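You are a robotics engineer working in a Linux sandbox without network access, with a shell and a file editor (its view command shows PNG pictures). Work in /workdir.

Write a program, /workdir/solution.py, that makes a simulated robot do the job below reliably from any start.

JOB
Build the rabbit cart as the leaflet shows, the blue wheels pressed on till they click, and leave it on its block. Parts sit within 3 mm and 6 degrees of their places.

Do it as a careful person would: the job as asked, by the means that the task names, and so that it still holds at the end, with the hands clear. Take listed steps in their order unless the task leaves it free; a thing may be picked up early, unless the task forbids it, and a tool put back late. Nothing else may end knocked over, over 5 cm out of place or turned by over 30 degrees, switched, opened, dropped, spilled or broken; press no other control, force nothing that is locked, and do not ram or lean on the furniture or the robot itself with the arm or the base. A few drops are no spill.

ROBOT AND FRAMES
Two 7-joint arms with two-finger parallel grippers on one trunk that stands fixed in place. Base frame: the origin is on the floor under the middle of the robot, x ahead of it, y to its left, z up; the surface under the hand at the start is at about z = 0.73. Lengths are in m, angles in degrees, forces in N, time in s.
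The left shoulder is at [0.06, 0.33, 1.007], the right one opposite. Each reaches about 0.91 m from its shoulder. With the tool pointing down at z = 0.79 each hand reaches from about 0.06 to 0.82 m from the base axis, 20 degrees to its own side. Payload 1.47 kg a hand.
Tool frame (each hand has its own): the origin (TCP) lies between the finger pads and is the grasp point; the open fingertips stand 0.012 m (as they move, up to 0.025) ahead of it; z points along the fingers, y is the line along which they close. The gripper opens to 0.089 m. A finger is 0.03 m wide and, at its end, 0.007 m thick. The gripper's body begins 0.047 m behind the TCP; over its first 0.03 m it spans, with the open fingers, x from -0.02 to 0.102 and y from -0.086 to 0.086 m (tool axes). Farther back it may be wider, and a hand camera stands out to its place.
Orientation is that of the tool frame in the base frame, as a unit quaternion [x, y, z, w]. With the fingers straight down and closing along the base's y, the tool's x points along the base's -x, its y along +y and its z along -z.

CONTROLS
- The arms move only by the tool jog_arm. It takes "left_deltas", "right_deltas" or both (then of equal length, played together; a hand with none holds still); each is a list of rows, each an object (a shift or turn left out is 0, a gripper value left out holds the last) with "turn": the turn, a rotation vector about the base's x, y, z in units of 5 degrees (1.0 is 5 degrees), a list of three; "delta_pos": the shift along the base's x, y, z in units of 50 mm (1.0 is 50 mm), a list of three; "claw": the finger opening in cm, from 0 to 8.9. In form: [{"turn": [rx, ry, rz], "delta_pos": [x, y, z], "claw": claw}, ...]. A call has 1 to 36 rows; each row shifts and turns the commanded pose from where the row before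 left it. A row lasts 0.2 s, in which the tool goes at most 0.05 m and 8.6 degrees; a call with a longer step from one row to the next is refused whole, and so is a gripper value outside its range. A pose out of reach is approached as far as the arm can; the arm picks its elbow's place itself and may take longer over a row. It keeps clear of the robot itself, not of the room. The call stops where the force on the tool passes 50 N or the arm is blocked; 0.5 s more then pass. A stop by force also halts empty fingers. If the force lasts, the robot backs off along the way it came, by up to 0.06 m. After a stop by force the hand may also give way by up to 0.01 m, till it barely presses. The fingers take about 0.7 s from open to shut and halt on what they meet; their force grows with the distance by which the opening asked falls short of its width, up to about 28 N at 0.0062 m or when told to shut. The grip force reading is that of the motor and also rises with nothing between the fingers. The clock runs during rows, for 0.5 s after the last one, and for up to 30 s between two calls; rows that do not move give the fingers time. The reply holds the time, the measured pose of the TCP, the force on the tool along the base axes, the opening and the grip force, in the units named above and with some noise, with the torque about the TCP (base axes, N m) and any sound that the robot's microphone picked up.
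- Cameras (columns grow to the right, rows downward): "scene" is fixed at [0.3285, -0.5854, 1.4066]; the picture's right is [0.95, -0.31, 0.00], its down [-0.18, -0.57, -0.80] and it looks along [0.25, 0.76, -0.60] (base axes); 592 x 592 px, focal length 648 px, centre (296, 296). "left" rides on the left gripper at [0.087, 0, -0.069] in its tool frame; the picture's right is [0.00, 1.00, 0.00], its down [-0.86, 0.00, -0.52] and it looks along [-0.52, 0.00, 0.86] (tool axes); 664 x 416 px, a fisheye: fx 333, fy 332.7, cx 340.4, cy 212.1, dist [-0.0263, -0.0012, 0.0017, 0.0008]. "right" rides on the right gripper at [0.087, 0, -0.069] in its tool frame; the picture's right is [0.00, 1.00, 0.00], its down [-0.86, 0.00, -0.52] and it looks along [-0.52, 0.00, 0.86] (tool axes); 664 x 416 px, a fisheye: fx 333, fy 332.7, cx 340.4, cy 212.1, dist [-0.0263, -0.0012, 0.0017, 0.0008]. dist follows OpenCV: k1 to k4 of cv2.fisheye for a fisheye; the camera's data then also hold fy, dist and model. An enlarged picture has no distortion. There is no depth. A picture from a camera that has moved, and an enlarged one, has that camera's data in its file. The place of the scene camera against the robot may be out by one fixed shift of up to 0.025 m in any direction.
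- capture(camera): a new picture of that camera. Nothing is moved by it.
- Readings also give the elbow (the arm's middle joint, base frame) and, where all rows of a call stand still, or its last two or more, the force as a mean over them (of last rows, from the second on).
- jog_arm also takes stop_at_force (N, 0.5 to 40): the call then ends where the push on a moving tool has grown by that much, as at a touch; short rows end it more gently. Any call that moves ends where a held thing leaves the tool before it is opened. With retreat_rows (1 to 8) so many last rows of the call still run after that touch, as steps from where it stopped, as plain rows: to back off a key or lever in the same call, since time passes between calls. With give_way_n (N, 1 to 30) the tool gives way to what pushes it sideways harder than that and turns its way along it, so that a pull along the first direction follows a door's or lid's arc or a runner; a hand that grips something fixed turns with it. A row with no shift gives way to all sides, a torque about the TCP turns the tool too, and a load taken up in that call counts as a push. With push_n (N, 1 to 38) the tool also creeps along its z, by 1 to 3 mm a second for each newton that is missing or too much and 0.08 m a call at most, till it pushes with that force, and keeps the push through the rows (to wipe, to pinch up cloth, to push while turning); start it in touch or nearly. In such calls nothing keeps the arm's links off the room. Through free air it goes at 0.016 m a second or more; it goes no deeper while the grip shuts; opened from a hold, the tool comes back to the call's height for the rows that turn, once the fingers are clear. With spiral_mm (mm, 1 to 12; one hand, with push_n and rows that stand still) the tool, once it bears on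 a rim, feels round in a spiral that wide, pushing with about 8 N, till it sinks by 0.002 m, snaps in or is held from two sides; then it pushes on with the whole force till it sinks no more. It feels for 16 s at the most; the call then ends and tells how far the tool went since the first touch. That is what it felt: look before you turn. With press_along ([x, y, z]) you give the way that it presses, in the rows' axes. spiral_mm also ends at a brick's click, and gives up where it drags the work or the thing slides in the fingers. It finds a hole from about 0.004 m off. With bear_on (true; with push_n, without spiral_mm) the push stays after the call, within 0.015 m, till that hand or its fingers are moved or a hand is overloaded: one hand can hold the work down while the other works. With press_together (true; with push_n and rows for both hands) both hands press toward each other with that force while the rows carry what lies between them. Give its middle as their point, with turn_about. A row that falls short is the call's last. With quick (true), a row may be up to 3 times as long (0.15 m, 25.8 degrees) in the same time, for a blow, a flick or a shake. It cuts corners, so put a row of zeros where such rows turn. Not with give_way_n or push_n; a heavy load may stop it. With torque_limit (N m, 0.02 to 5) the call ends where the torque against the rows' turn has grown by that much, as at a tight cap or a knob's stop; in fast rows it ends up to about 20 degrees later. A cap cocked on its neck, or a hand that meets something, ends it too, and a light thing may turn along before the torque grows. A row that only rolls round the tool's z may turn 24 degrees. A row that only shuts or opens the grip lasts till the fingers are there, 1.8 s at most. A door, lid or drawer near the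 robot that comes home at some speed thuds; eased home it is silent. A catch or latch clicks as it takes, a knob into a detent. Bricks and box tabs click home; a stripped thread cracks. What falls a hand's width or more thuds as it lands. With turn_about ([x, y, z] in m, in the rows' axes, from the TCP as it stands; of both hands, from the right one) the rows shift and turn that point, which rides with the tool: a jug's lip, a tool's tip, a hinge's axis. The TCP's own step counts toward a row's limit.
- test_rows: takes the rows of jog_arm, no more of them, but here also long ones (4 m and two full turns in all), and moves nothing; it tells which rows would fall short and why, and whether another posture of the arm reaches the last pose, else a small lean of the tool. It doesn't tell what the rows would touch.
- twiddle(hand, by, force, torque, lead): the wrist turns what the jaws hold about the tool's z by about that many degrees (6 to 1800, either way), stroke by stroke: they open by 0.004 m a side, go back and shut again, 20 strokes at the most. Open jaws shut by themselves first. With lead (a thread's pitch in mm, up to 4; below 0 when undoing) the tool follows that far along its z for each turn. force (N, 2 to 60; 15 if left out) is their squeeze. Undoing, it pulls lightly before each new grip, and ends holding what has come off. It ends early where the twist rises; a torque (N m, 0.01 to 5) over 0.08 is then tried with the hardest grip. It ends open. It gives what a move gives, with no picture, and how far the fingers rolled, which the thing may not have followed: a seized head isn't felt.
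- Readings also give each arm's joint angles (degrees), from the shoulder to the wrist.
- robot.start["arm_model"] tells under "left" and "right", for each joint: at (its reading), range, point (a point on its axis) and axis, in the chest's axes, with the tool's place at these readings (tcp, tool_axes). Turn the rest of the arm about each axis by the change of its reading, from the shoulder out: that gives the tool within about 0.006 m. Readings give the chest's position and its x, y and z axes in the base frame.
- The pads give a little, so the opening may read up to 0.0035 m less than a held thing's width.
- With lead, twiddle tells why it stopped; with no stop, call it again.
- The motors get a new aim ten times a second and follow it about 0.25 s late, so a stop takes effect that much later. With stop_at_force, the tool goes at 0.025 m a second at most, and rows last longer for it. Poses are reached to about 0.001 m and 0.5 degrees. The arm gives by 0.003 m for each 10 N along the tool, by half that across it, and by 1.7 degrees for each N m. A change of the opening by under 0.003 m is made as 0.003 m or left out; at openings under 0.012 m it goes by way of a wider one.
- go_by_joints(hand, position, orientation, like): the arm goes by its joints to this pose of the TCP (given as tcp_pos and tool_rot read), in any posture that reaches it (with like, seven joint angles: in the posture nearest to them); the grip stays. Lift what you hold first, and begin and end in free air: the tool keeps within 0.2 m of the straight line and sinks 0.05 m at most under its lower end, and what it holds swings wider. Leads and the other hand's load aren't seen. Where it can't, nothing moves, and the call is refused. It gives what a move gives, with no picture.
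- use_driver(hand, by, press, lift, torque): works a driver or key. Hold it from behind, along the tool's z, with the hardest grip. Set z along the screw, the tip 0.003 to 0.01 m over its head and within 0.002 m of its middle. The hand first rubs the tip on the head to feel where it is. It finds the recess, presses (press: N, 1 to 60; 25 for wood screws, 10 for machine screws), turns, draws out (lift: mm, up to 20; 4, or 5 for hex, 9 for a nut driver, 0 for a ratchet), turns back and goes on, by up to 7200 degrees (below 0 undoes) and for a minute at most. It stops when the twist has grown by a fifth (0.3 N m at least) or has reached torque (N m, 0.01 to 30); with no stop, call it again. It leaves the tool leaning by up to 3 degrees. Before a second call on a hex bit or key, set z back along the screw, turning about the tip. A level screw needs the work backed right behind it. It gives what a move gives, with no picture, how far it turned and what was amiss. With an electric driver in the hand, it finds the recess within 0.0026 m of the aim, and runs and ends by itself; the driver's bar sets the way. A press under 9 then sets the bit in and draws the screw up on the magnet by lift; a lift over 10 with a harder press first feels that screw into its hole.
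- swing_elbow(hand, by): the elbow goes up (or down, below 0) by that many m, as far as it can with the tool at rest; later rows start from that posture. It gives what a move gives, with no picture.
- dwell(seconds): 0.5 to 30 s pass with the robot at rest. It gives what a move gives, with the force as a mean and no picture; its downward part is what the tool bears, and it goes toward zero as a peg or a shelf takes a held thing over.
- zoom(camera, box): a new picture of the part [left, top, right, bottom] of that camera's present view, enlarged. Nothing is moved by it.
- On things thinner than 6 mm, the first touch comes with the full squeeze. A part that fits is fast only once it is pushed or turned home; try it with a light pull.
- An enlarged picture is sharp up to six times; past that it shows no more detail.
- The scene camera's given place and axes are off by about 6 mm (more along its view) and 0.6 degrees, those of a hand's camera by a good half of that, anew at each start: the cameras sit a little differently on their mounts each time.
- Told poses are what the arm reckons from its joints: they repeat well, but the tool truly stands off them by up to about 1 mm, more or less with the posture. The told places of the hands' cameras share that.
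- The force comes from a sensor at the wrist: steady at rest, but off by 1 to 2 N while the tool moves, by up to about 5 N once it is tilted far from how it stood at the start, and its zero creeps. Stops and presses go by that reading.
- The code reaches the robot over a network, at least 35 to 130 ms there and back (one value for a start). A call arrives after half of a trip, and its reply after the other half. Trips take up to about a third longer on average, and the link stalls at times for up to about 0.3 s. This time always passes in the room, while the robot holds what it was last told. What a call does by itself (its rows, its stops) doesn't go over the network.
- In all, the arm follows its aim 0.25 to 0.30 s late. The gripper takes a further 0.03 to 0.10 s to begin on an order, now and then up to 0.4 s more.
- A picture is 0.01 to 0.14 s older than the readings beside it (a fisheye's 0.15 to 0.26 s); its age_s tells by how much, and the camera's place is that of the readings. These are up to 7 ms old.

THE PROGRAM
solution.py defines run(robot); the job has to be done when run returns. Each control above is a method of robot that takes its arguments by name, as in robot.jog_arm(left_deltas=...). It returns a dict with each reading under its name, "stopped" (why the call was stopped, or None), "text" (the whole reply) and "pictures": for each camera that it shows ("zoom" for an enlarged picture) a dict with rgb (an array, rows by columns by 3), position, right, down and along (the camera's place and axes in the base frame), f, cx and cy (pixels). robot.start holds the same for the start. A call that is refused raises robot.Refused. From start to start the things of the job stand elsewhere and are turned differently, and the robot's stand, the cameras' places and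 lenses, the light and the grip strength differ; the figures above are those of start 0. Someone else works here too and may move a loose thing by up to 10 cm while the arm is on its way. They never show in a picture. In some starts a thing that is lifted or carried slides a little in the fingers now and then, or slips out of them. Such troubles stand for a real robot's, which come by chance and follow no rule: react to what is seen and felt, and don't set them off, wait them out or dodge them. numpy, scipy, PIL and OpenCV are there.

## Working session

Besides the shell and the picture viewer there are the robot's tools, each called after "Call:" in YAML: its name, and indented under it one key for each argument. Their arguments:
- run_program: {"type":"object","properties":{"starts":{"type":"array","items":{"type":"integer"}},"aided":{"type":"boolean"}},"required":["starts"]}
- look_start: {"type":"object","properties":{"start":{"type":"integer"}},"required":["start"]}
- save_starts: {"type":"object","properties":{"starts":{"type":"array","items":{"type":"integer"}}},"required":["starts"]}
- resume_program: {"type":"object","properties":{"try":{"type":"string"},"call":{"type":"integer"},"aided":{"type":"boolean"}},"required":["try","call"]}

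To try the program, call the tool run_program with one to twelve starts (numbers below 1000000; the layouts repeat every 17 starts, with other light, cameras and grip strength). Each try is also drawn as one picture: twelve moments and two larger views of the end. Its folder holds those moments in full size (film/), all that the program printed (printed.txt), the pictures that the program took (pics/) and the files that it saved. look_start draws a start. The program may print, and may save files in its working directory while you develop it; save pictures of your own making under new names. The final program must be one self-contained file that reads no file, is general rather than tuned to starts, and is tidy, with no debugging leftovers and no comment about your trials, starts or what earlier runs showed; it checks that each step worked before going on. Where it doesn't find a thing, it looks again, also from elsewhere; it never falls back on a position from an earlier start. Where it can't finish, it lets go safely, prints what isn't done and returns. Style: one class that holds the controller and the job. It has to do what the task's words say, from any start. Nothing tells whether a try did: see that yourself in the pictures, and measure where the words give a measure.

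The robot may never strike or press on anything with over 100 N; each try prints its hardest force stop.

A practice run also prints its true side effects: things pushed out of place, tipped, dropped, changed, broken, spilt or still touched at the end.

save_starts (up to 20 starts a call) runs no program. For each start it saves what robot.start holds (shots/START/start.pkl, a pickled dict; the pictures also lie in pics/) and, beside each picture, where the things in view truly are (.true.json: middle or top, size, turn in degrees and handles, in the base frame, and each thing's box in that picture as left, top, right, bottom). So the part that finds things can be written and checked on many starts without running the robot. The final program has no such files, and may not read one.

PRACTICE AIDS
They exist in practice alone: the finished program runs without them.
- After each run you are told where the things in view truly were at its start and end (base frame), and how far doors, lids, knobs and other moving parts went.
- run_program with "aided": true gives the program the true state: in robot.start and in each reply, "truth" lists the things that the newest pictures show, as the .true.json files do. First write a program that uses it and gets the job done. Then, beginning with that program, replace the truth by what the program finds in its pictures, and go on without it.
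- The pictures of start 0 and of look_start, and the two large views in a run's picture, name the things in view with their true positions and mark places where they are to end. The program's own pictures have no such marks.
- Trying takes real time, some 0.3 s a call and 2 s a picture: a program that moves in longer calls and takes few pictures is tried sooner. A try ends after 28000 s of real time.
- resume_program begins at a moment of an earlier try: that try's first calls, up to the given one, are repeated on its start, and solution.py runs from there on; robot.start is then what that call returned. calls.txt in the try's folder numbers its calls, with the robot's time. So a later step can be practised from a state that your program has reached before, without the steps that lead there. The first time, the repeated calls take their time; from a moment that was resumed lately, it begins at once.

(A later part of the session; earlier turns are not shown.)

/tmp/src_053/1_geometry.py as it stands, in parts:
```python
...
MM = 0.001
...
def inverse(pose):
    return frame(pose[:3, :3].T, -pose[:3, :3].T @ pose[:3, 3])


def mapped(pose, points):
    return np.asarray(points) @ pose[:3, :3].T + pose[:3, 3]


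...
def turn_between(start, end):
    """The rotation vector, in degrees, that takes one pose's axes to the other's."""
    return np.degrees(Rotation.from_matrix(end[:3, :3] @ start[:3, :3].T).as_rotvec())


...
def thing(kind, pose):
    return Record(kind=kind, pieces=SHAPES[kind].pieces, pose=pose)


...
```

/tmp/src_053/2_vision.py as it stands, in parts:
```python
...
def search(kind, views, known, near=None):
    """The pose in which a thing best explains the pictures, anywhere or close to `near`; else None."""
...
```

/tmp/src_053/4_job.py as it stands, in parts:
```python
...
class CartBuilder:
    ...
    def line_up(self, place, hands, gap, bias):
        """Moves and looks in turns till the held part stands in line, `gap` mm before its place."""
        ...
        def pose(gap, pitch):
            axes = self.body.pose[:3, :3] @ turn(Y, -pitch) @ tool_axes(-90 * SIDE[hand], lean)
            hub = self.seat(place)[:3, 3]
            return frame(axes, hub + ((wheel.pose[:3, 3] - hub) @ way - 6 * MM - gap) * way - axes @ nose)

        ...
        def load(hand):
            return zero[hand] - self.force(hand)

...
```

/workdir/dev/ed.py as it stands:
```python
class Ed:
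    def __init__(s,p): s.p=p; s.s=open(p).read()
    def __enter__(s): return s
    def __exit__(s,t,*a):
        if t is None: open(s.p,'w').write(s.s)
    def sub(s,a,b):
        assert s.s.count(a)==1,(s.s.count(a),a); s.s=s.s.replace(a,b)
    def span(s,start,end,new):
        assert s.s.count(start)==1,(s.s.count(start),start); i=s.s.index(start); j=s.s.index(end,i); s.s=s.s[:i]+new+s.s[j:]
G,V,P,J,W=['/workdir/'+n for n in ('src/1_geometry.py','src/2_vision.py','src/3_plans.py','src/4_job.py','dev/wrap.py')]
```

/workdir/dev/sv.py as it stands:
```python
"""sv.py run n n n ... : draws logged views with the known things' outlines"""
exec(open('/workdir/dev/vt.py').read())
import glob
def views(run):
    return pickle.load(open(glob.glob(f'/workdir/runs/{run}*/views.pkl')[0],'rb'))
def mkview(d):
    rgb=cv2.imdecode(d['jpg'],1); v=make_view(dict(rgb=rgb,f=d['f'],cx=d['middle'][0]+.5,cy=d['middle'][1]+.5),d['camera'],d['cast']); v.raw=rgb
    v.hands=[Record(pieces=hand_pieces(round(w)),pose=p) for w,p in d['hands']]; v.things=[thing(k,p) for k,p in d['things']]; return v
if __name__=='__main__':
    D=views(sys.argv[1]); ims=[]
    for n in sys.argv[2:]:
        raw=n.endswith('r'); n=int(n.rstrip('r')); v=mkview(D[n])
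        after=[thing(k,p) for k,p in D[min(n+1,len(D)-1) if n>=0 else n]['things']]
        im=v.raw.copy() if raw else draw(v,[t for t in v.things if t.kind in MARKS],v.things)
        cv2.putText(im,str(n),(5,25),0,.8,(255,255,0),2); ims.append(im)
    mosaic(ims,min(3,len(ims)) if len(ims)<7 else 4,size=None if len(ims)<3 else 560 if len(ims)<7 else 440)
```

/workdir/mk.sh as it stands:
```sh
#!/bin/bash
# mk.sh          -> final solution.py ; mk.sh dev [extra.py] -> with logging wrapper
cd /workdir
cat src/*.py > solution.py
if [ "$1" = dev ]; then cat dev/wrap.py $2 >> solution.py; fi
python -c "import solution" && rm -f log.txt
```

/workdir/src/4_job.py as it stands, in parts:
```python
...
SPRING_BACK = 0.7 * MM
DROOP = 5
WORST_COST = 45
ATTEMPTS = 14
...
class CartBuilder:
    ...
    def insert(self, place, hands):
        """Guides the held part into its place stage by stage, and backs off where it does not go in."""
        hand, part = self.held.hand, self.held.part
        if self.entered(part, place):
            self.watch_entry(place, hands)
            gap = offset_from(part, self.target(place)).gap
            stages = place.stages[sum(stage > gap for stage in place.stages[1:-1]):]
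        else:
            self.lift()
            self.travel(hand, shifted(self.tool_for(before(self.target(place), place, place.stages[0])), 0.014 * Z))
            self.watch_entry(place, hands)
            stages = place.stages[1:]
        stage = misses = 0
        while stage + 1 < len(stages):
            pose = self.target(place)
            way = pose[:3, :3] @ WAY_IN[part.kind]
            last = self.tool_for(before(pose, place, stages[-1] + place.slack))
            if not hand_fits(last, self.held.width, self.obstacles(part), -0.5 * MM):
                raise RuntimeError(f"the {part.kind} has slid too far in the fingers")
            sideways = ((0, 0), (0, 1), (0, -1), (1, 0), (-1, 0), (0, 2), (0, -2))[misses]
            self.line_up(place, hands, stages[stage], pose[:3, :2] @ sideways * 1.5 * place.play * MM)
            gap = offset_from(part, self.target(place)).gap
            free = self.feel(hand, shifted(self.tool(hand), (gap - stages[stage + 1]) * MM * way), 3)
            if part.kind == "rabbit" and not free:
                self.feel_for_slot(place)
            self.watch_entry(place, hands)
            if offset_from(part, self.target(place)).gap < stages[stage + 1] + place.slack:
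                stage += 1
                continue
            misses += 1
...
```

```bash
cd /workdir; for r in runs/054_*; do echo $r $(grep -c "HEARD.*snap" $r/log.txt) other: $(grep HEARD $r/log.txt | grep -v snap | cut -c1-60) stops: $(grep -c "stopped:" $r/log.txt) presses: $(grep -c "=press" $r/log.txt) slot: $(grep -c "feel_for_slot" $r/log.txt) near: $(grep -c "search.*near" $r/log.txt); done; grep -E "fit_part|mount_wheel|=line_up|=feel False|!!|=press|=watch_entry" runs/054_start144/log.txt | sed -E 's/ +/ /g; s/\[ /[/g; s/z\[.*//' | cut -c1-150 | head -75
```

```text
runs/054_start142 2 other: stops: 2 presses: 2 slot: 1 near: 0
runs/054_start143 2 other: stops: 2 presses: 2 slot: 1 near: 0
runs/054_start144 2 other: stops: 9 presses: 2 slot: 1 near: 0
runs/054_start145 2 other: stops: 5 presses: 2 slot: 0 near: 0
runs/054_start146 2 other: stops: 2 presses: 2 slot: 0 near: 0
runs/054_start147 2 other: stops: 3 presses: 2 slot: 1 near: 0
runs/054_start148 2 other: stops: 0 presses: 2 slot: 0 near: 0
runs/054_start149 2 other: stops: 1 presses: 2 slot: 0 near: 0
runs/054_start150 2 other: stops: 2 presses: 2 slot: 1 near: 0
runs/054_start151 2 other: stops: 2 presses: 2 slot: 1 near: 0
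 48.2 fit_part the rear axle
 99.9 =watch_entry {'gap': 103.47, 'miss': 13.51, 'angle': 0.36} grip [9.9 -0. 17.2] [43.7 0.2 37.1] body [45.3 0.2 0.2] 
 102.6 =watch_entry {'gap': 91.82, 'miss': 0.15, 'angle': 0.09} grip [10. 0. 17.2] [43.7 0.3 37. ] body [45.2 0.2 0.2] 
 102.6 =line_up 92 {'gap': 91.82, 'miss': 0.15, 'angle': 0.09} 0.7s
 105.0 =watch_entry {'gap': 80.17, 'miss': 0.99, 'angle': 0.39} grip [9.7 0.2 17.4] [43.9 0.3 36.8] body [45.2 0.2 0.3] 
 108.2 =watch_entry {'gap': 79.96, 'miss': 0.89, 'angle': 0.32} grip [9.6 0. 17.1] [43.8 0.3 36.9] body [45.2 0.2 0.4] 
 108.2 =line_up 80 {'gap': 79.96, 'miss': 0.89, 'angle': 0.32} 0.6s
 112.8 =watch_entry {'gap': 22.29, 'miss': 0.9, 'angle': 0.18} grip [9.8 -0.1 17.9] [43.7 0.3 37. ] body [44.9 0. -0.1] 
 114.8 =watch_entry {'gap': 22.23, 'miss': 0.2, 'angle': 0.17} grip [9.7 0.1 17.4] [43.7 0.3 37.1] body [44.9 0.1 0. ] 
 114.8 =line_up 22 {'gap': 22.23, 'miss': 0.2, 'angle': 0.17} 0.6s
 117.5 =watch_entry {'gap': 2.88, 'miss': 0.01, 'angle': 0.53} grip [9.4 0.3 17.8] [44. 0.2 36.7] body [44.7 0.2 0.1] 
 122.2 fit_part the front axle
 144.5 =watch_entry {'gap': 104.01, 'miss': 15.11, 'angle': 0.14} grip [8.9 0.1 18.1] [44.1 -0.4 36.6] body [44.7 0.1 0.2] 
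 147.3 =watch_entry {'gap': 92.55, 'miss': 0.89, 'angle': 0.42} grip [9.2 0.3 18.5] [44. -0.4 36.7] body [44.8 0.1 0.3] 
 147.3 =line_up 92 {'gap': 92.55, 'miss': 0.89, 'angle': 0.42} 0.7s
 149.8 =watch_entry {'gap': 80.3, 'miss': 1.12, 'angle': 0.4} grip [9.1 0.5 18.4] [44.1 -0.4 36.6] body [44.9 0. 0.6] 
 151.8 =watch_entry {'gap': 79.26, 'miss': 0.23, 'angle': 0.47} grip [9.4 0.4 18.3] [44.1 -0.3 36.6] body [45. -0.1 0.6] 
 151.8 =line_up 80 {'gap': 79.26, 'miss': 0.23, 'angle': 0.47} 0.7s
 156.6 =watch_entry {'gap': 22.88, 'miss': 0.43, 'angle': 0.33} grip [8.8 0.3 18.2] [43.9 -0.3 36.8] body [45.1 -0.3 -0. ] 
 156.6 =line_up 22 {'gap': 22.88, 'miss': 0.43, 'angle': 0.33} 0.0s
 159.5 =watch_entry {'gap': 3.36, 'miss': 0.62, 'angle': 0.42} grip [8.7 0.3 18.6] [44. -0.2 36.6] body [45.1 -0.2 -0. ] 
 163.7 mount_wheel the rear blue wheel
 194.9 =watch_entry {'gap': 26.8, 'miss': 13.69, 'angle': 0.41} grip [9.6 0.1 18.1] [49.2 -0.2 29.4] body [45. -0.4 0.1] 
 198.7 =watch_entry {'gap': 15.54, 'miss': 1.79, 'angle': 0.83} grip [9.5 0.2 18.1] [49.2 -0.2 29.3] body [44.2 0.5 0.2] 
 202.7 =watch_entry {'gap': 14.16, 'miss': 0.98, 'angle': 0.63} grip [9.6 0.1 17.9] [49.2 -0.1 29.4] body [44.9 -0.2 -0.1] 
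 205.0 =watch_entry {'gap': 14.9, 'miss': 0.37, 'angle': 0.23} grip [9.6 0.1 18. ] [49.2 -0.2 29.4] body [45. -0.3 0. ] 
 205.0 =line_up 15 {'gap': 14.9, 'miss': 0.37, 'angle': 0.23} 3.4s
 208.1 =watch_entry {'gap': 1.33, 'miss': 1.07, 'angle': 0.4} grip [9.3 0.1 17.5] [48.9 -0.2 29.8] body [44.9 -0.6 0.2] 
 249.9 =press True 0.1s
 253.2 mount_wheel the front blue wheel
 282.1 =watch_entry {'gap': 27.87, 'miss': 13.75, 'angle': 0.39} grip [10. -0.3 17.9] [53.9 -0.2 19.4] body [45.1 0.5 0.4] 
 285.1 =watch_entry {'gap': 13.81, 'miss': 0.22, 'angle': 0.86} grip [10. -0.1 17.6] [53.9 -0. 19.4] body [44.9 -0.3 0.2] 
 285.1 =line_up 15 {'gap': 13.81, 'miss': 0.22, 'angle': 0.86} 0.9s
 287.6 =feel False e [0.7 -7. 0.3] [0. 0. 0.] F [-0.1 -0.1 0.2] STOP 0.0s
 287.6 =watch_entry {'gap': 9.48, 'miss': 0.63, 'angle': 0.93} grip [9.7 -0.1 17.8] [54. -0. 19.2] body [45.1 0.1 0.3] 
 290.3 =watch_entry {'gap': 15.53, 'miss': 0.9, 'angle': 0.95} grip [10. 0.1 17.8] [53.9 0.2 19.4] body [44.8 -0.3 0.2] 
 290.3 =line_up 15 {'gap': 15.53, 'miss': 0.9, 'angle': 0.95} 0.0s
 292.8 =feel False e [0.2 -7.3 0.4] [0. 0. 0.] F [-0.1 -0.7 0.3] STOP 0.0s
 292.8 =watch_entry {'gap': 9.19, 'miss': 0.61, 'angle': 1.05} grip [9.8 -0. 18.1] [54. 0.1 19.2] body [45.5 0.2 0.4] 
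 295.7 =watch_entry {'gap': 16.06, 'miss': 1.41, 'angle': 0.78} grip [9.9 0. 18. ] [53.9 0.1 19.5] body [45.1 -0.1 0.2] 
 298.2 =watch_entry {'gap': 14.95, 'miss': 1.22, 'angle': 0.33} grip [9.9 -0.1 18.1] [53.9 0. 19.4] body [45.2 0.1 0.2] 
 298.2 =line_up 15 {'gap': 14.95, 'miss': 1.22, 'angle': 0.33} 0.9s
 300.7 =feel False e [0.3 -5.8 0.1] [0. 0. 0.] F [-0.3 -0.7 0.2] STOP 0.0s
 300.7 =watch_entry {'gap': 8.84, 'miss': 1.7, 'angle': 1.16} grip [9.7 -0.1 18.3] [54.4 0. 17.8] body [45.1 0.9 -0. ] 
 303.3 =watch_entry {'gap': 16.4, 'miss': 0.43, 'angle': 2.54} grip [9.1 -0.1 19. ] [54.7 0.1 17. ] body [45.3 0.1 0.2] 
 308.1 =watch_entry {'gap': 15.19, 'miss': 0.88, 'angle': 0.3} grip [9. -0. 19.] [54.8 0.2 16.9] body [45.1 0.2 -0. ] 
 308.1 =line_up 15 {'gap': 15.19, 'miss': 0.88, 'angle': 0.3} 0.8s
 310.6 =feel False e [0.4 -6.7 -0.1] [0. 0. 0.] F [-0. -0.5 0.3] STOP 0.0s
 310.6 =watch_entry {'gap': 8.76, 'miss': 1.37, 'angle': 0.19} grip [9.1 -0. 19.1] [54.8 0.1 16.8] body [45.4 0.5 -0.1] 
 313.2 =watch_entry {'gap': 16.46, 'miss': 1.61, 'angle': 0.74} grip [8.7 -0.1 19.6] [54.9 0.1 16.3] body [45.6 0.3 -0. ] 
 315.6 =watch_entry {'gap': 15.52, 'miss': 0.68, 'angle': 0.47} grip [8.4 -0.1 19.8] [55. 0. 16.] body [45.5 0.3 -0. ] 
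 315.6 =line_up 15 {'gap': 15.52, 'miss': 0.68, 'angle': 0.47} 1.1s
 318.3 =feel False e [0.3 -7.5 -0.5] [0. 0. 0.] F [-0.2 -0.6 0.3] STOP 0.0s
 318.3 =watch_entry {'gap': 9.41, 'miss': 1.25, 'angle': 0.16} grip [8.5 -0.1 19.8] [54.9 0. 16.4] body [46.2 0.7 0.1] 
 320.9 =watch_entry {'gap': 15.8, 'miss': 1.75, 'angle': 0.26} grip [8.3 -0.1 19.8] [55. 0. 16.2] body [46.1 0.4 -0.1] 
 324.6 =watch_entry {'gap': 15.7, 'miss': 2.41, 'angle': 0.16} grip [8.2 -0. 19.7] [54.9 0. 16.5] body [46.1 0.4 -0. ] 
 324.6 =line_up 15 {'gap': 15.7, 'miss': 2.41, 'angle': 0.16} 1.0s
 327.2 =feel False e [0.3 -7.9 0.4] [-0.1 0.1 0.1] F [-0.1 0.2 -0.1] STOP 0.0s
 327.2 =watch_entry {'gap': 9.73, 'miss': 1.91, 'angle': 0.27} grip [8.2 -0. 19.7] [54.9 0. 16.5] body [46.5 0.7 0.1] 
 329.8 =watch_entry {'gap': 16.01, 'miss': 2.32, 'angle': 1.27} grip [8.4 -0. 20. ] [54.8 0.1 16.7] body [46.1 1. -0.1] 
 329.8 !! insert the wheel has slid too far in the fingers
 329.8 !! mount_wheel the wheel has slid too far in the fingers
 368.2 mount_wheel the front blue wheel
 403.4 =watch_entry {'gap': 28.04, 'miss': 12.95, 'angle': 0.37} grip [9.6 -0. 17.8] [49.2 0.3 29.3] body [46.6 0.4 0.1] 
 407.9 =watch_entry {'gap': 15.01, 'miss': 0.45, 'angle': 0.2} grip [9.8 0.1 18.1] [49.3 0.3 29.1] body [46.6 0.7 -0.1] 
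 407.9 =line_up 15 {'gap': 15.01, 'miss': 0.45, 'angle': 0.2} 1.1s
 410.6 =feel False e [0.1 -7.8 -0.4] [0. 0. 0.] F [-0.5 -0.6 0.7] STOP 0.0s
 410.6 =watch_entry {'gap': 9.57, 'miss': 0.94, 'angle': 0.69} grip [9.8 0.1 17.9] [49.4 0.3 29.1] body [46.9 0.4 0.3] 
 413.1 =watch_entry {'gap': 15.63, 'miss': 0.75, 'angle': 0.54} grip [9.7 0.2 18.2] [49.3 0.3 29.2] body [46.8 0.4 0.1] 
 415.4 =watch_entry {'gap': 15.39, 'miss': 0.73, 'angle': 0.12} grip [9.5 0. 18.2] [49.4 0.3 29.1] body [46.9 0.6 -0. ] 
 415.4 =line_up 15 {'gap': 15.39, 'miss': 0.73, 'angle': 0.12} 1.0s
 418.0 =feel False e [0.7 -8.1 -0.2] [0. 0. 0.] F [-0.5 -0.1 0.4] STOP 0.0s
 418.0 =watch_entry {'gap': 9.62, 'miss': 1.22, 'angle': 0.15} grip [9.6 0.1 18. ] [49.3 0.3 29.2] body [47.3 0.3 0.3] 
 420.6 =watch_entry {'gap': 15.62, 'miss': 1.11, 'angle': 0.16} grip [9.7 0. 18.1] [49.3 0.4 29.1] body [47.3 0.5 0.1] 
 422.9 =watch_entry {'gap': 14.94, 'miss': 0.59, 'angle': 0.19} grip [9.7 0.1 18. ] [49.3 0.4 29.1] body [48.1 0.1 0.9] 
```

```bash
cd /workdir; cat > dev/wh.py <<'E'
__name__='x'
exec(open('/workdir/dev/sv.py').read())
import re,os
np.set_printoptions(precision=1,suppress=True,linewidth=220,formatter={'float':'{:5.1f}'.format})
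OUT=[]
for r in sorted(glob.glob('/workdir/runs/0[345]*')):
    name=r.split('/')[-1]
    if name[:3] not in ('034','038','040','043','053','054') and name<'055': continue
    if not os.path.exists(r+'/views.pkl'): continue
    D=pickle.load(open(r+'/views.pkl','rb')); n=-1; inw=False; pend=None
    for l in open(r+'/log.txt'):
        m=re.search(r'look#(\d+)',l)
        if m: n=int(m[1])
        if ' insert the ' in l: inw='blue' in l; px=45 if 'rear' in l else -45; k=0; lean=None
        if inw and '=line_up 15' in l: pend=n; continue
        if inw and pend is not None and '=feel' in l:
            ok='True' in l
            def rel(idx):
                T=[thing(a,p) for a,p in D[idx]['things']]; b=[t for t in T if t.kind=='body'][0]; hole=mapped(b.pose,np.array([px,-45,30.4])*MM)
                w=min((t for t in T if t.kind=='wheel'),key=lambda t:np.linalg.norm(t.pose[:3,3]-hole)); a=min((t for t in T if t.kind=='axle'),key=lambda t:np.linalg.norm(mapped(t.pose,.09*Z)-hole))
                f=lambda p:(b.pose[:3,:3].T@(p-hole))[[0,2]]/MM
                return f(mapped(w.pose,.006*Z)),f(mapped(a.pose,.094*Z)),b.pose[2,3]/MM
            w,a,bz=rel(pend+1 if False else pend+1); 
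            OUT.append((name,px,k,ok,pend,w,a,bz)); k+=1; pend=None
pickle.dump(OUT,open('/tmp/wh.pkl','wb'))
first=[o for o in OUT if o[2]==0]
for px in (45,-45):
    for ok in (True,False):
        s=[o for o in first if o[1]==px and o[3]==ok]
        if s: print(px,ok,len(s),'wheel',np.mean([o[5] for o in s],0),np.std([o[5] for o in s],0),'axle',np.mean([o[6] for o in s],0),np.std([o[6] for o in s],0))
bad={(o[0],o[1]) for o in OUT if not o[3]}
for o in OUT:
    if (o[0],o[1]) in bad: print(*o[:5],'w',o[5],'a',o[6],'w-a',o[5]-o[6],'bz %.1f'%o[7])
E
python dev/wh.py
```

```text
45 True 51 wheel [  0.2  -0.1] [  0.4   0.4] axle [ -0.1   1.3] [  0.5   0.7]
45 False 7 wheel [  0.2   0.0] [  0.3   0.4] axle [  0.1   1.6] [  0.5   0.8]
-45 True 49 wheel [  0.1   0.1] [  0.4   0.5] axle [  0.1   1.5] [  0.4   0.8]
-45 False 8 wheel [  0.3  -0.5] [  0.5   0.5] axle [  0.1   2.4] [  0.5   0.3]
034_start36 -45 0 False 43 w [  0.5  -0.6] a [  0.6   2.2] w-a [ -0.1  -2.8] bz 0.3
034_start36 -45 1 False 49 w [  0.1  -0.8] a [  0.4   2.4] w-a [ -0.3  -3.2] bz 0.2
034_start36 -45 2 True 55 w [ -0.3   1.2] a [  0.4   2.2] w-a [ -0.6  -1.0] bz 0.1
040_start113 45 0 False 29 w [ -0.0   0.4] a [  0.8   2.1] w-a [ -0.8  -1.7] bz 0.2
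040_start113 45 1 False 35 w [  0.3  -0.8] a [ -0.6   2.2] w-a [  0.9  -3.0] bz 0.3
040_start113 45 2 False 41 w [  1.2   0.5] a [ -0.5   2.0] w-a [  1.7  -1.5] bz 0.2
040_start114 -45 0 False 41 w [ -0.3  -0.2] a [  0.6   1.8] w-a [ -0.9  -2.1] bz 0.2
040_start114 -45 1 False 47 w [  0.1  -1.3] a [  0.6   2.2] w-a [ -0.4  -3.5] bz 0.1
040_start114 -45 2 True 53 w [  0.3   0.8] a [  0.1   2.0] w-a [  0.2  -1.2] bz 0.1
040_start121 -45 0 False 43 w [  0.4  -1.4] a [  0.4   2.6] w-a [ -0.0  -4.1] bz -0.0
040_start121 -45 1 False 49 w [ -0.0  -0.6] a [  0.0   2.4] w-a [ -0.0  -3.0] bz -0.0
040_start121 -45 2 True 55 w [  0.0   1.1] a [  0.4   2.5] w-a [ -0.4  -1.4] bz -0.0
043_start124 45 0 False 32 w [  0.5   0.1] a [  0.3   0.7] w-a [  0.2  -0.6] bz 0.2
043_start124 45 1 False 38 w [ -0.0  -0.6] a [ -0.2   0.8] w-a [  0.2  -1.4] bz 0.3
043_start124 45 2 False 44 w [  0.4   1.3] a [ -0.4   0.8] w-a [  0.8   0.5] bz 0.3
043_start124 45 3 False 48 w [  0.8   1.1] a [  0.2   1.1] w-a [  0.6  -0.1] bz 0.3
043_start124 45 4 False 54 w [  0.5  -0.1] a [  0.8   2.1] w-a [ -0.2  -2.2] bz 0.3
043_start124 45 0 True 70 w [ -0.1  -0.1] a [  0.4   0.8] w-a [ -0.5  -0.9] bz 0.3
043_start124 -45 0 False 82 w [  0.9  -0.6] a [ -0.4   2.4] w-a [  1.3  -3.0] bz 0.2
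043_start124 -45 1 False 88 w [  0.4  -1.6] a [  0.4   2.3] w-a [  0.0  -3.9] bz -0.0
043_start124 -45 2 True 94 w [ -0.8   0.5] a [  0.3   2.2] w-a [ -1.1  -1.8] bz 0.4
043_start127 45 0 False 30 w [  0.4  -0.6] a [  0.7   2.5] w-a [ -0.3  -3.1] bz -0.1
043_start127 45 1 False 36 w [  0.7  -1.6] a [ -0.2   2.6] w-a [  0.9  -4.2] bz 0.2
043_start127 45 2 True 42 w [  0.2   0.7] a [ -0.2   2.3] w-a [  0.4  -1.7] bz 0.3
043_start129 -45 0 False 55 w [ -0.6  -0.9] a [  0.2   2.9] w-a [ -0.8  -3.7] bz 0.4
043_start129 -45 1 False 59 w [ -0.9  -0.3] a [  0.6   2.8] w-a [ -1.5  -3.0] bz 0.5
043_start129 -45 2 True 65 w [ -0.4   0.8] a [  0.1   2.7] w-a [ -0.5  -1.9] bz 0.2
043_start130 -45 0 False 42 w [  0.7  -0.5] a [ -0.8   2.3] w-a [  1.4  -2.7] bz 0.3
043_start130 -45 1 False 46 w [  0.4  -1.2] a [  0.6   2.0] w-a [ -0.2  -3.2] bz 0.3
043_start130 -45 2 True 52 w [  0.3   1.3] a [  0.6   1.9] w-a [ -0.2  -0.7] bz 0.1
053_start135 45 0 False 28 w [  0.3   0.4] a [ -0.3   1.0] w-a [  0.7  -0.6] bz 0.1
053_start135 45 1 False 34 w [ -0.8  -1.7] a [ -0.1   1.0] w-a [ -0.7  -2.6] bz 0.1
053_start135 45 2 True 40 w [  0.2   1.2] a [ -0.3   2.6] w-a [  0.6  -1.4] bz -0.1
053_start137 45 0 False 41 w [ -0.1  -0.3] a [  0.3   2.0] w-a [ -0.4  -2.4] bz 0.3
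053_start137 45 1 False 47 w [  0.3  -1.1] a [ -0.3   1.9] w-a [  0.6  -3.0] bz 0.3
053_start137 45 0 True 65 w [ -0.2  -0.5] a [  0.5   2.1] w-a [ -0.6  -2.6] bz 0.3
054_start144 -45 0 False 47 w [  0.4   0.2] a [ -0.5   2.4] w-a [  0.9  -2.1] bz 0.2
054_start144 -45 1 False 51 w [  0.5  -0.4] a [  0.1   2.2] w-a [  0.4  -2.7] bz 0.2
054_start144 -45 2 False 57 w [  0.0   1.2] a [  0.2   2.3] w-a [ -0.2  -1.1] bz 0.2
054_start144 -45 3 False 63 w [  1.3  -0.1] a [  0.6   2.3] w-a [  0.7  -2.4] bz -0.0
054_start144 -45 4 False 69 w [ -0.3  -0.9] a [  0.7   2.2] w-a [ -1.0  -3.1] bz -0.0
054_start144 -45 5 False 75 w [ -0.2  -2.1] a [  0.8   2.2] w-a [ -1.0  -4.2] bz -0.0
054_start144 -45 0 False 91 w [  0.5  -0.2] a [  0.4   2.3] w-a [  0.1  -2.5] bz -0.1
054_start144 -45 1 False 97 w [  1.0  -0.9] a [  0.2   2.4] w-a [  0.9  -3.2] bz -0.0
054_start144 -45 2 True 103 w [  0.2   1.0] a [  0.2   2.3] w-a [ -0.0  -1.3] bz 0.9
054_start146 45 0 False 30 w [  0.5  -0.4] a [ -0.7   2.5] w-a [  1.2  -2.8] bz 0.2
054_start146 45 1 False 34 w [  1.0  -1.2] a [ -0.5   2.1] w-a [  1.4  -3.3] bz 0.0
054_start146 45 2 True 42 w [ -0.4   0.2] a [ -0.5  10.0] w-a [  0.1  -9.8] bz 0.1
054_start147 45 0 False 30 w [ -0.1   0.5] a [ -0.1   0.5] w-a [ -0.1   0.0] bz 0.4
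054_start147 45 1 True 36 w [ -0.0  -1.2] a [  0.1   1.7] w-a [ -0.1  -2.8] bz 0.4
```

```bash
cd /workdir; python - <<'E'
exec(open('/workdir/dev/ed.py').read())
with Ed(J) as e:
    e.sub('''        """Guides the held part into its place stage by stage, and backs off where it does not go in."""
''','''        """Guides the held part into its place stage by stage, and backs off where it does not go in.

        A blue wheel is aimed a little high, as the red wheel's weight tips the axle's free end up.
        """
''')
    e.sub('''            self.line_up(place, hands, stages[stage], pose[:3, :2] @ sideways * 1.5 * place.play * MM)
''','''            bias = pose[:3, :2] @ sideways * 1.5 * place.play * MM + AXLE_RISE * Z * (part.kind == "wheel")
            self.line_up(place, hands, stages[stage], bias)
''')
    e.sub('''DROOP = 5
''','''AXLE_RISE = 1.2 * MM
DROOP = 5
''')
E
python - <<'E'
import re,glob,collections,numpy as np
C=collections.Counter(); sh=[]
for r in sorted(glob.glob('/workdir/runs/0[345]*')):
    name=r.split('/')[-1]
    if name[:3] not in ('034','038','040','043','053','054'): continue
    cur=None; pend=None
    for l in open(r+'/log.txt'):
        m=re.search(r' insert the (.*?) [\[(]',l)
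        if m: cur=m[1]
        m=re.search(r'=line_up (\d+)',l)
        if m: pend=m[1]; continue
        if pend and '=feel' in l: C[cur,pend,'True' in l]+=1; pend=None
        if 'feel_for_slot' in l and '=' not in l: C['spiral']+=1
for k in sorted(C,key=str): print(k,C[k])
E
```

```text
('first carrot', '28', True) 53
('front axle', '22', True) 56
('front axle', '80', False) 1
('front axle', '80', True) 57
('front axle', '92', False) 5
('front axle', '92', True) 56
('front blue wheel', '15', False) 20
('front blue wheel', '15', True) 56
('rabbit', '24', False) 40
('rabbit', '24', True) 18
('rear axle', '22', True) 56
('rear axle', '80', True) 56
('rear axle', '92', True) 56
('rear blue wheel', '15', False) 17
('rear blue wheel', '15', True) 55
('second carrot', '28', True) 53
spiral 40
```

```bash
cd /workdir; cat > dev/rb.py <<'E'
__name__='x'
exec(open('/workdir/dev/sv.py').read())
import re,os
np.set_printoptions(precision=1,suppress=True,linewidth=220,formatter={'float':'{:5.2f}'.format})
OUT=[]
for r in sorted(glob.glob('/workdir/runs/0[345]*')):
    name=r.split('/')[-1]
    if name[:3] not in ('034','038','040','043','053','054') and name<'055': continue
    if not os.path.exists(r+'/views.pkl'): continue
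    D=pickle.load(open(r+'/views.pkl','rb')); n=-1; inw=False; pend=None; L=open(r+'/log.txt').readlines()
    for i,l in enumerate(L):
        m=re.search(r'look#(\d+)',l)
        if m: n=int(m[1])
        if ' insert the ' in l: inw='rabbit' in l
        if inw and '=line_up 24' in l: pend=n; continue
        if inw and pend is not None and '=feel' in l:
            def rel(idx):
                T={a:p for a,p in D[idx]['things']}; q=inverse(T['body'])@T['rabbit']; return q[:3,3]/MM-(-30,0,50),turn_between(np.eye(4),q),T['body'][:2,3]/MM
            a,b=rel(pend+1),rel(pend+3); OUT.append((name,'True' in l,a[0],a[1],b[0],b[1],b[2]-a[2])); pend=None
for ok in (True,False):
    s=[o for o in OUT if o[1]==ok]
    print(ok,len(s)); 
    for k,t in zip(range(2,7),('pos before','rot before','pos after','rot after','body moved')): print('  ',t,np.mean([o[k] for o in s],0),np.std([o[k] for o in s],0),abs(np.array([o[k] for o in s])).max(0))
E
python dev/rb.py
```

```text
True 18
   pos before [-0.16  0.13  0.25] [ 0.35  0.33  0.28] [ 0.64  0.71  0.77]
   rot before [ 0.10 -0.06  0.13] [ 0.38  0.30  0.20] [ 1.34  0.56  0.45]
   pos after [-0.17  0.18  0.21] [ 0.18  0.30  0.20] [ 0.58  0.87  0.71]
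   rot after [ 0.13  0.04  0.04] [ 0.46  0.37  0.25] [ 1.77  0.73  0.43]
   body moved [ 0.01 -0.00] [ 0.26  0.22] [ 0.76  0.58]
False 40
   pos before [-0.37  0.05  0.22] [ 1.39  0.66  1.38] [ 5.17  1.61  5.04]
   rot before [ 0.22 -0.14 -0.04] [ 0.84  0.43  0.49] [ 2.14  1.34  1.45]
   pos after [-0.11  0.18  2.50] [ 0.26  0.39  7.24] [ 0.64  1.04 25.03]
   rot after [ 0.29  0.08 -0.11] [ 0.94  0.29  0.37] [ 2.02  0.79  0.97]
   body moved [-0.17 -0.06] [ 1.19  0.33] [ 4.10  0.67]
```

```bash
cd /workdir; ./mk.sh dev
```

```text
(no output)
```

Call:
run_program:
  starts: [152,153,154,155,156,157,158,159,160,161]

```text
start 152: the program ran to its end; ended at 560 s after 369 calls; force stops 0; side effects: none; picture: runs/055_start152/film.png
truly, at the start (base frame, m): red wheel axle middle [0.46, 0.255, 0.775], turned 90.0 degrees; wooden carrot middle [0.55, -0.19, 0.787], turned -90.0 degrees; red wheel axle middle [0.46, 0.11, 0.775], turned 90.0 degrees; wooden carrot middle [0.625, -0.19, 0.787], turned -90.0 degrees; rabbit driver middle [0.461, -0.145, 0.796], turned -90.0 degrees; blue wheel middle [0.46, -0.011, 0.775], turned -64.0 degrees; blue wheel middle [0.46, -0.076, 0.775], turned -64.0 degrees; cart body middle [0.61, 0.05, 0.798], turned -90.0 degrees
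truly, at the end (base frame, m): red wheel axle middle [0.565, 0.05, 0.78], turned 169.0 degrees; wooden carrot middle [0.648, 0.035, 0.833], turned -90.0 degrees; red wheel axle middle [0.655, 0.051, 0.78], turned -178.0 degrees; wooden carrot middle [0.648, 0.065, 0.833], turned -90.0 degrees; rabbit driver middle [0.581, 0.05, 0.846], turned -90.0 degrees; blue wheel middle [0.656, 0.005, 0.78], turned -180.0 degrees; blue wheel middle [0.564, 0.004, 0.78], turned 2.0 degrees; cart body middle [0.61, 0.05, 0.798], turned -90.0 degrees; cart board middle [0.565, 0.05, 0.757], turned -90.0 degrees
The rabbit cart is built.
clock 560.2 cpu 84 wall 1024 looks 87 MB 307

start 153: the program ran to its end; ended at 600 s after 502 calls; force stops 0; side effects: none; picture: runs/055_start153/film.png
truly, at the start (base frame, m): red wheel axle middle [0.51, 0.255, 0.775], turned 90.0 degrees; wooden carrot middle [0.6, -0.19, 0.787], turned -90.0 degrees; red wheel axle middle [0.51, 0.11, 0.775], turned 90.0 degrees; wooden carrot middle [0.675, -0.19, 0.787], turned -90.0 degrees; rabbit driver middle [0.511, -0.145, 0.796], turned -90.0 degrees; blue wheel middle [0.51, -0.011, 0.775], turned -64.0 degrees; blue wheel middle [0.51, -0.076, 0.775], turned -64.0 degrees
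truly, at the end (base frame, m): red wheel axle middle [0.614, 0.052, 0.78], turned -171.0 degrees; wooden carrot middle [0.697, 0.036, 0.833], turned -155.0 degrees; red wheel axle middle [0.704, 0.052, 0.78], turned -173.0 degrees; wooden carrot middle [0.697, 0.065, 0.833], turned -89.0 degrees; rabbit driver middle [0.63, 0.051, 0.846], turned -90.0 degrees; blue wheel middle [0.704, 0.006, 0.78], turned 180.0 degrees; blue wheel middle [0.614, 0.006, 0.78], turned 1.0 degrees; cart body middle [0.659, 0.051, 0.798], turned -90.0 degrees; cart board middle [0.615, 0.05, 0.757], turned -90.0 degrees
Mishap: the carrot slipped out of the fingers.
The rabbit cart is built.
clock 599.9 cpu 106 wall 1015 looks 87 MB 360

start 154: the program ran to its end; ended at 466 s after 335 calls; force stops 0; side effects: none; picture: runs/055_start154/film.png
truly, at the start (base frame, m): red wheel axle middle [0.51, 0.105, 0.775], turned 90.0 degrees; wooden carrot middle [0.6, -0.34, 0.787], turned -90.0 degrees; red wheel axle middle [0.51, -0.04, 0.775], turned 90.0 degrees; wooden carrot middle [0.675, -0.34, 0.787], turned -90.0 degrees; rabbit driver middle [0.511, -0.295, 0.796], turned -90.0 degrees; blue wheel middle [0.51, -0.161, 0.775], turned -64.0 degrees; blue wheel middle [0.51, -0.226, 0.775], turned -64.0 degrees; cart body middle [0.66, -0.1, 0.798], turned -90.0 degrees; cart board middle [0.615, -0.1, 0.757], turned -90.0 degrees
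truly, at the end (base frame, m): red wheel axle middle [0.616, -0.098, 0.78], turned -171.0 degrees; wooden carrot middle [0.699, -0.085, 0.833], turned -100.0 degrees; red wheel axle middle [0.706, -0.098, 0.78], turned -172.0 degrees; wooden carrot middle [0.699, -0.114, 0.833], turned -90.0 degrees; rabbit driver middle [0.632, -0.099, 0.846], turned -90.0 degrees; blue wheel middle [0.706, -0.144, 0.78], turned 0.0 degrees; blue wheel middle [0.616, -0.144, 0.78], turned -180.0 degrees; cart body middle [0.661, -0.099, 0.798], turned -90.0 degrees; cart board middle [0.615, -0.1, 0.757], turned -90.0 degrees
The rabbit cart is built.
clock 465.5 cpu 81 wall 866 looks 82 MB 305

start 155: the program ran to its end; ended at 511 s after 373 calls; force stops 0; side effects: none; picture: runs/055_start155/film.png
truly, at the start (base frame, m): red wheel axle middle [0.61, 0.205, 0.775], turned 90.0 degrees; wooden carrot middle [0.7, -0.24, 0.787], turned -90.0 degrees; red wheel axle middle [0.61, 0.06, 0.775], turned 90.0 degrees; wooden carrot middle [0.775, -0.24, 0.787], turned -90.0 degrees; rabbit driver middle [0.611, -0.195, 0.796], turned -90.0 degrees; blue wheel middle [0.61, -0.061, 0.775], turned -64.0 degrees; blue wheel middle [0.61, -0.126, 0.775], turned -64.0 degrees
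truly, at the end (base frame, m): red wheel axle middle [0.714, 0.001, 0.78], turned 179.0 degrees; wooden carrot middle [0.797, -0.014, 0.833], turned -90.0 degrees; red wheel axle middle [0.804, 0.001, 0.78], turned 0.0 degrees; wooden carrot middle [0.797, 0.016, 0.833], turned -110.0 degrees; rabbit driver middle [0.729, 0.001, 0.846], turned -90.0 degrees; blue wheel middle [0.804, -0.045, 0.78], turned 0.0 degrees; blue wheel middle [0.714, -0.045, 0.78], turned 180.0 degrees; cart body middle [0.759, 0.0, 0.798], turned -90.0 degrees; cart board middle [0.715, 0.0, 0.757], turned -90.0 degrees
The rabbit cart is built.
clock 511.2 cpu 88 wall 996 looks 90 MB 305

start 156: the program ran to its end; ended at 475 s after 330 calls; force stops 0; side effects: none; picture: runs/055_start156/film.png
truly, at the start (base frame, m): red wheel axle middle [0.56, 0.255, 0.775], turned 90.0 degrees; wooden carrot middle [0.65, -0.19, 0.787], turned -90.0 degrees; red wheel axle middle [0.56, 0.11, 0.775], turned 90.0 degrees; wooden carrot middle [0.725, -0.19, 0.787], turned -90.0 degrees; rabbit driver middle [0.561, -0.145, 0.796], turned -90.0 degrees; blue wheel middle [0.56, -0.011, 0.775], turned -64.0 degrees; blue wheel middle [0.56, -0.076, 0.775], turned -64.0 degrees
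truly, at the end (base frame, m): red wheel axle middle [0.664, 0.051, 0.78], turned 177.0 degrees; wooden carrot middle [0.747, 0.035, 0.833], turned -90.0 degrees; red wheel axle middle [0.754, 0.051, 0.78], turned -176.0 degrees; wooden carrot middle [0.747, 0.065, 0.833], turned -90.0 degrees; rabbit driver middle [0.68, 0.05, 0.846], turned -90.0 degrees; blue wheel middle [0.754, 0.005, 0.78], turned 0.0 degrees; blue wheel middle [0.664, 0.005, 0.78], turned 180.0 degrees; cart body middle [0.709, 0.05, 0.798], turned -90.0 degrees; cart board middle [0.665, 0.05, 0.757], turned -90.0 degrees
The rabbit cart is built.
clock 474.6 cpu 82 wall 875 looks 82 MB 306

start 157: the program ran to its end; ended at 501 s after 337 calls; force stops 0; side effects: none; picture: runs/055_start157/film.png
truly, at the start (base frame, m): red wheel axle middle [0.56, 0.255, 0.775], turned 90.0 degrees; wooden carrot middle [0.65, -0.19, 0.787], turned -90.0 degrees; red wheel axle middle [0.56, 0.11, 0.775], turned 90.0 degrees; wooden carrot middle [0.725, -0.19, 0.787], turned -90.0 degrees; rabbit driver middle [0.561, -0.145, 0.796], turned -90.0 degrees; blue wheel middle [0.56, -0.011, 0.775], turned -64.0 degrees; blue wheel middle [0.56, -0.076, 0.775], turned -64.0 degrees
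truly, at the end (base frame, m): red wheel axle middle [0.665, 0.051, 0.78], turned 180.0 degrees; wooden carrot middle [0.749, 0.035, 0.833], turned -90.0 degrees; red wheel axle middle [0.755, 0.052, 0.78], turned -173.0 degrees; wooden carrot middle [0.748, 0.065, 0.833], turned -90.0 degrees; rabbit driver middle [0.681, 0.051, 0.846], turned -90.0 degrees; blue wheel middle [0.755, 0.006, 0.78], turned 0.0 degrees; blue wheel middle [0.665, 0.005, 0.78], turned 0.0 degrees; cart body middle [0.71, 0.051, 0.798], turned -90.0 degrees; cart board middle [0.665, 0.05, 0.757], turned -90.0 degrees
The rabbit cart is built.
clock 501.3 cpu 78 wall 921 looks 80 MB 304

start 158: the program ran to its end; ended at 477 s after 334 calls; force stops 0; side effects: none; picture: runs/055_start158/film.png
truly, at the start (base frame, m): red wheel axle middle [0.51, 0.205, 0.775], turned 90.0 degrees; wooden carrot middle [0.6, -0.24, 0.787], turned -90.0 degrees; red wheel axle middle [0.51, 0.06, 0.775], turned 90.0 degrees; wooden carrot middle [0.675, -0.24, 0.787], turned -90.0 degrees; rabbit driver middle [0.511, -0.195, 0.796], turned -90.0 degrees; blue wheel middle [0.51, -0.061, 0.775], turned -64.0 degrees; blue wheel middle [0.51, -0.126, 0.775], turned -64.0 degrees; cart body middle [0.66, 0.0, 0.798], turned -90.0 degrees; cart board middle [0.615, 0.0, 0.757], turned -90.0 degrees
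truly, at the end (base frame, m): red wheel axle middle [0.616, 0.003, 0.78], turned -168.0 degrees; wooden carrot middle [0.698, -0.014, 0.833], turned -91.0 degrees; red wheel axle middle [0.706, 0.002, 0.78], turned -176.0 degrees; wooden carrot middle [0.698, 0.015, 0.833], turned -90.0 degrees; rabbit driver middle [0.631, 0.001, 0.846], turned -89.0 degrees; blue wheel middle [0.706, -0.044, 0.78], turned 180.0 degrees; blue wheel middle [0.616, -0.043, 0.78], turned 178.0 degrees; cart body middle [0.66, 0.001, 0.798], turned -90.0 degrees; cart board middle [0.615, 0.0, 0.757], turned -90.0 degrees
The rabbit cart is built.
clock 476.9 cpu 78 wall 883 looks 79 MB 304

start 159: the program ran to its end; ended at 638 s after 395 calls; force stops 0; side effects: cart rabbit on the floor; picture: runs/055_start159/film.png
truly, at the start (base frame, m): red wheel axle middle [0.61, 0.205, 0.775], turned 90.0 degrees; wooden carrot middle [0.7, -0.24, 0.787], turned -90.0 degrees; red wheel axle middle [0.61, 0.06, 0.775], turned 90.0 degrees; wooden carrot middle [0.775, -0.24, 0.787], turned -90.0 degrees; rabbit driver middle [0.611, -0.195, 0.796], turned -90.0 degrees; blue wheel middle [0.61, -0.061, 0.775], turned -64.0 degrees; blue wheel middle [0.61, -0.126, 0.775], turned -64.0 degrees
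truly, at the end (base frame, m): red wheel axle middle [0.716, 0.001, 0.78], turned -113.0 degrees; wooden carrot middle [0.7, -0.24, 0.787], turned -90.0 degrees; red wheel axle middle [0.805, 0.002, 0.78], turned 0.0 degrees; wooden carrot middle [0.775, -0.24, 0.787], turned -90.0 degrees; rabbit driver middle [0.54, -0.24, 0.002], turned -28.0 degrees; blue wheel middle [0.806, -0.044, 0.78], turned 0.0 degrees; blue wheel middle [0.716, -0.044, 0.78], turned 1.0 degrees; cart body middle [0.761, 0.0, 0.798], turned -90.0 degrees; cart board middle [0.715, 0.0, 0.757], turned -90.0 degrees
Mishap: the rabbit slipped out of the fingers.
Mishap: no rabbit is in sight.
Mishap: no rabbit is in sight.
Mishap: no rabbit is in sight.
Mishap: no rabbit is in sight.
Not done: the rabbit, the first carrot, the second carrot.
clock 638.0 cpu 157 wall 1055 looks 97 MB 673

start 160: the program ran to its end; ended at 493 s after 338 calls; force stops 0; side effects: none; picture: runs/055_start160/film.png
truly, at the start (base frame, m): red wheel axle middle [0.51, 0.155, 0.775], turned 90.0 degrees; wooden carrot middle [0.6, -0.29, 0.787], turned -90.0 degrees; red wheel axle middle [0.51, 0.01, 0.775], turned 90.0 degrees; wooden carrot middle [0.675, -0.29, 0.787], turned -90.0 degrees; rabbit driver middle [0.511, -0.245, 0.796], turned -90.0 degrees; blue wheel middle [0.51, -0.111, 0.775], turned -64.0 degrees; blue wheel middle [0.51, -0.176, 0.775], turned -64.0 degrees; cart body middle [0.66, -0.05, 0.798], turned -90.0 degrees; cart board middle [0.615, -0.05, 0.757], turned -90.0 degrees
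truly, at the end (base frame, m): red wheel axle middle [0.614, -0.048, 0.78], turned -173.0 degrees; wooden carrot middle [0.696, -0.065, 0.833], turned -90.0 degrees; red wheel axle middle [0.704, -0.049, 0.78], turned 179.0 degrees; wooden carrot middle [0.697, -0.035, 0.833], turned -90.0 degrees; rabbit driver middle [0.63, -0.049, 0.846], turned -91.0 degrees; blue wheel middle [0.704, -0.095, 0.78], turned 178.0 degrees; blue wheel middle [0.614, -0.094, 0.78], turned 0.0 degrees; cart body middle [0.659, -0.05, 0.798], turned -91.0 degrees; cart board middle [0.615, -0.05, 0.757], turned -90.0 degrees
The rabbit cart is built.
clock 492.7 cpu 81 wall 952 looks 86 MB 310

start 161: the program ran to its end; ended at 489 s after 372 calls; force stops 0; side effects: none; picture: runs/055_start161/film.png
truly, at the start (base frame, m): red wheel axle middle [0.41, 0.155, 0.775], turned 90.0 degrees; wooden carrot middle [0.5, -0.29, 0.787], turned -90.0 degrees; red wheel axle middle [0.41, 0.01, 0.775], turned 90.0 degrees; wooden carrot middle [0.575, -0.29, 0.787], turned -90.0 degrees; rabbit driver middle [0.411, -0.245, 0.796], turned -90.0 degrees; blue wheel middle [0.41, -0.111, 0.775], turned -64.0 degrees; blue wheel middle [0.41, -0.176, 0.775], turned -64.0 degrees; cart body middle [0.56, -0.05, 0.798], turned -90.0 degrees; cart board middle [0.515, -0.05, 0.757], turned -90.0 degrees
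truly, at the end (base frame, m): red wheel axle middle [0.515, -0.049, 0.78], turned -173.0 degrees; wooden carrot middle [0.597, -0.064, 0.833], turned -90.0 degrees; red wheel axle middle [0.605, -0.048, 0.78], turned -171.0 degrees; wooden carrot middle [0.598, -0.035, 0.833], turned -101.0 degrees; rabbit driver middle [0.531, -0.05, 0.846], turned -90.0 degrees; blue wheel middle [0.605, -0.094, 0.78], turned -180.0 degrees; blue wheel middle [0.515, -0.095, 0.78], turned 1.0 degrees; cart body middle [0.56, -0.05, 0.798], turned -90.0 degrees; cart board middle [0.515, -0.05, 0.757], turned -90.0 degrees
The rabbit cart is built.
clock 489.2 cpu 95 wall 959 looks 111 MB 321
```

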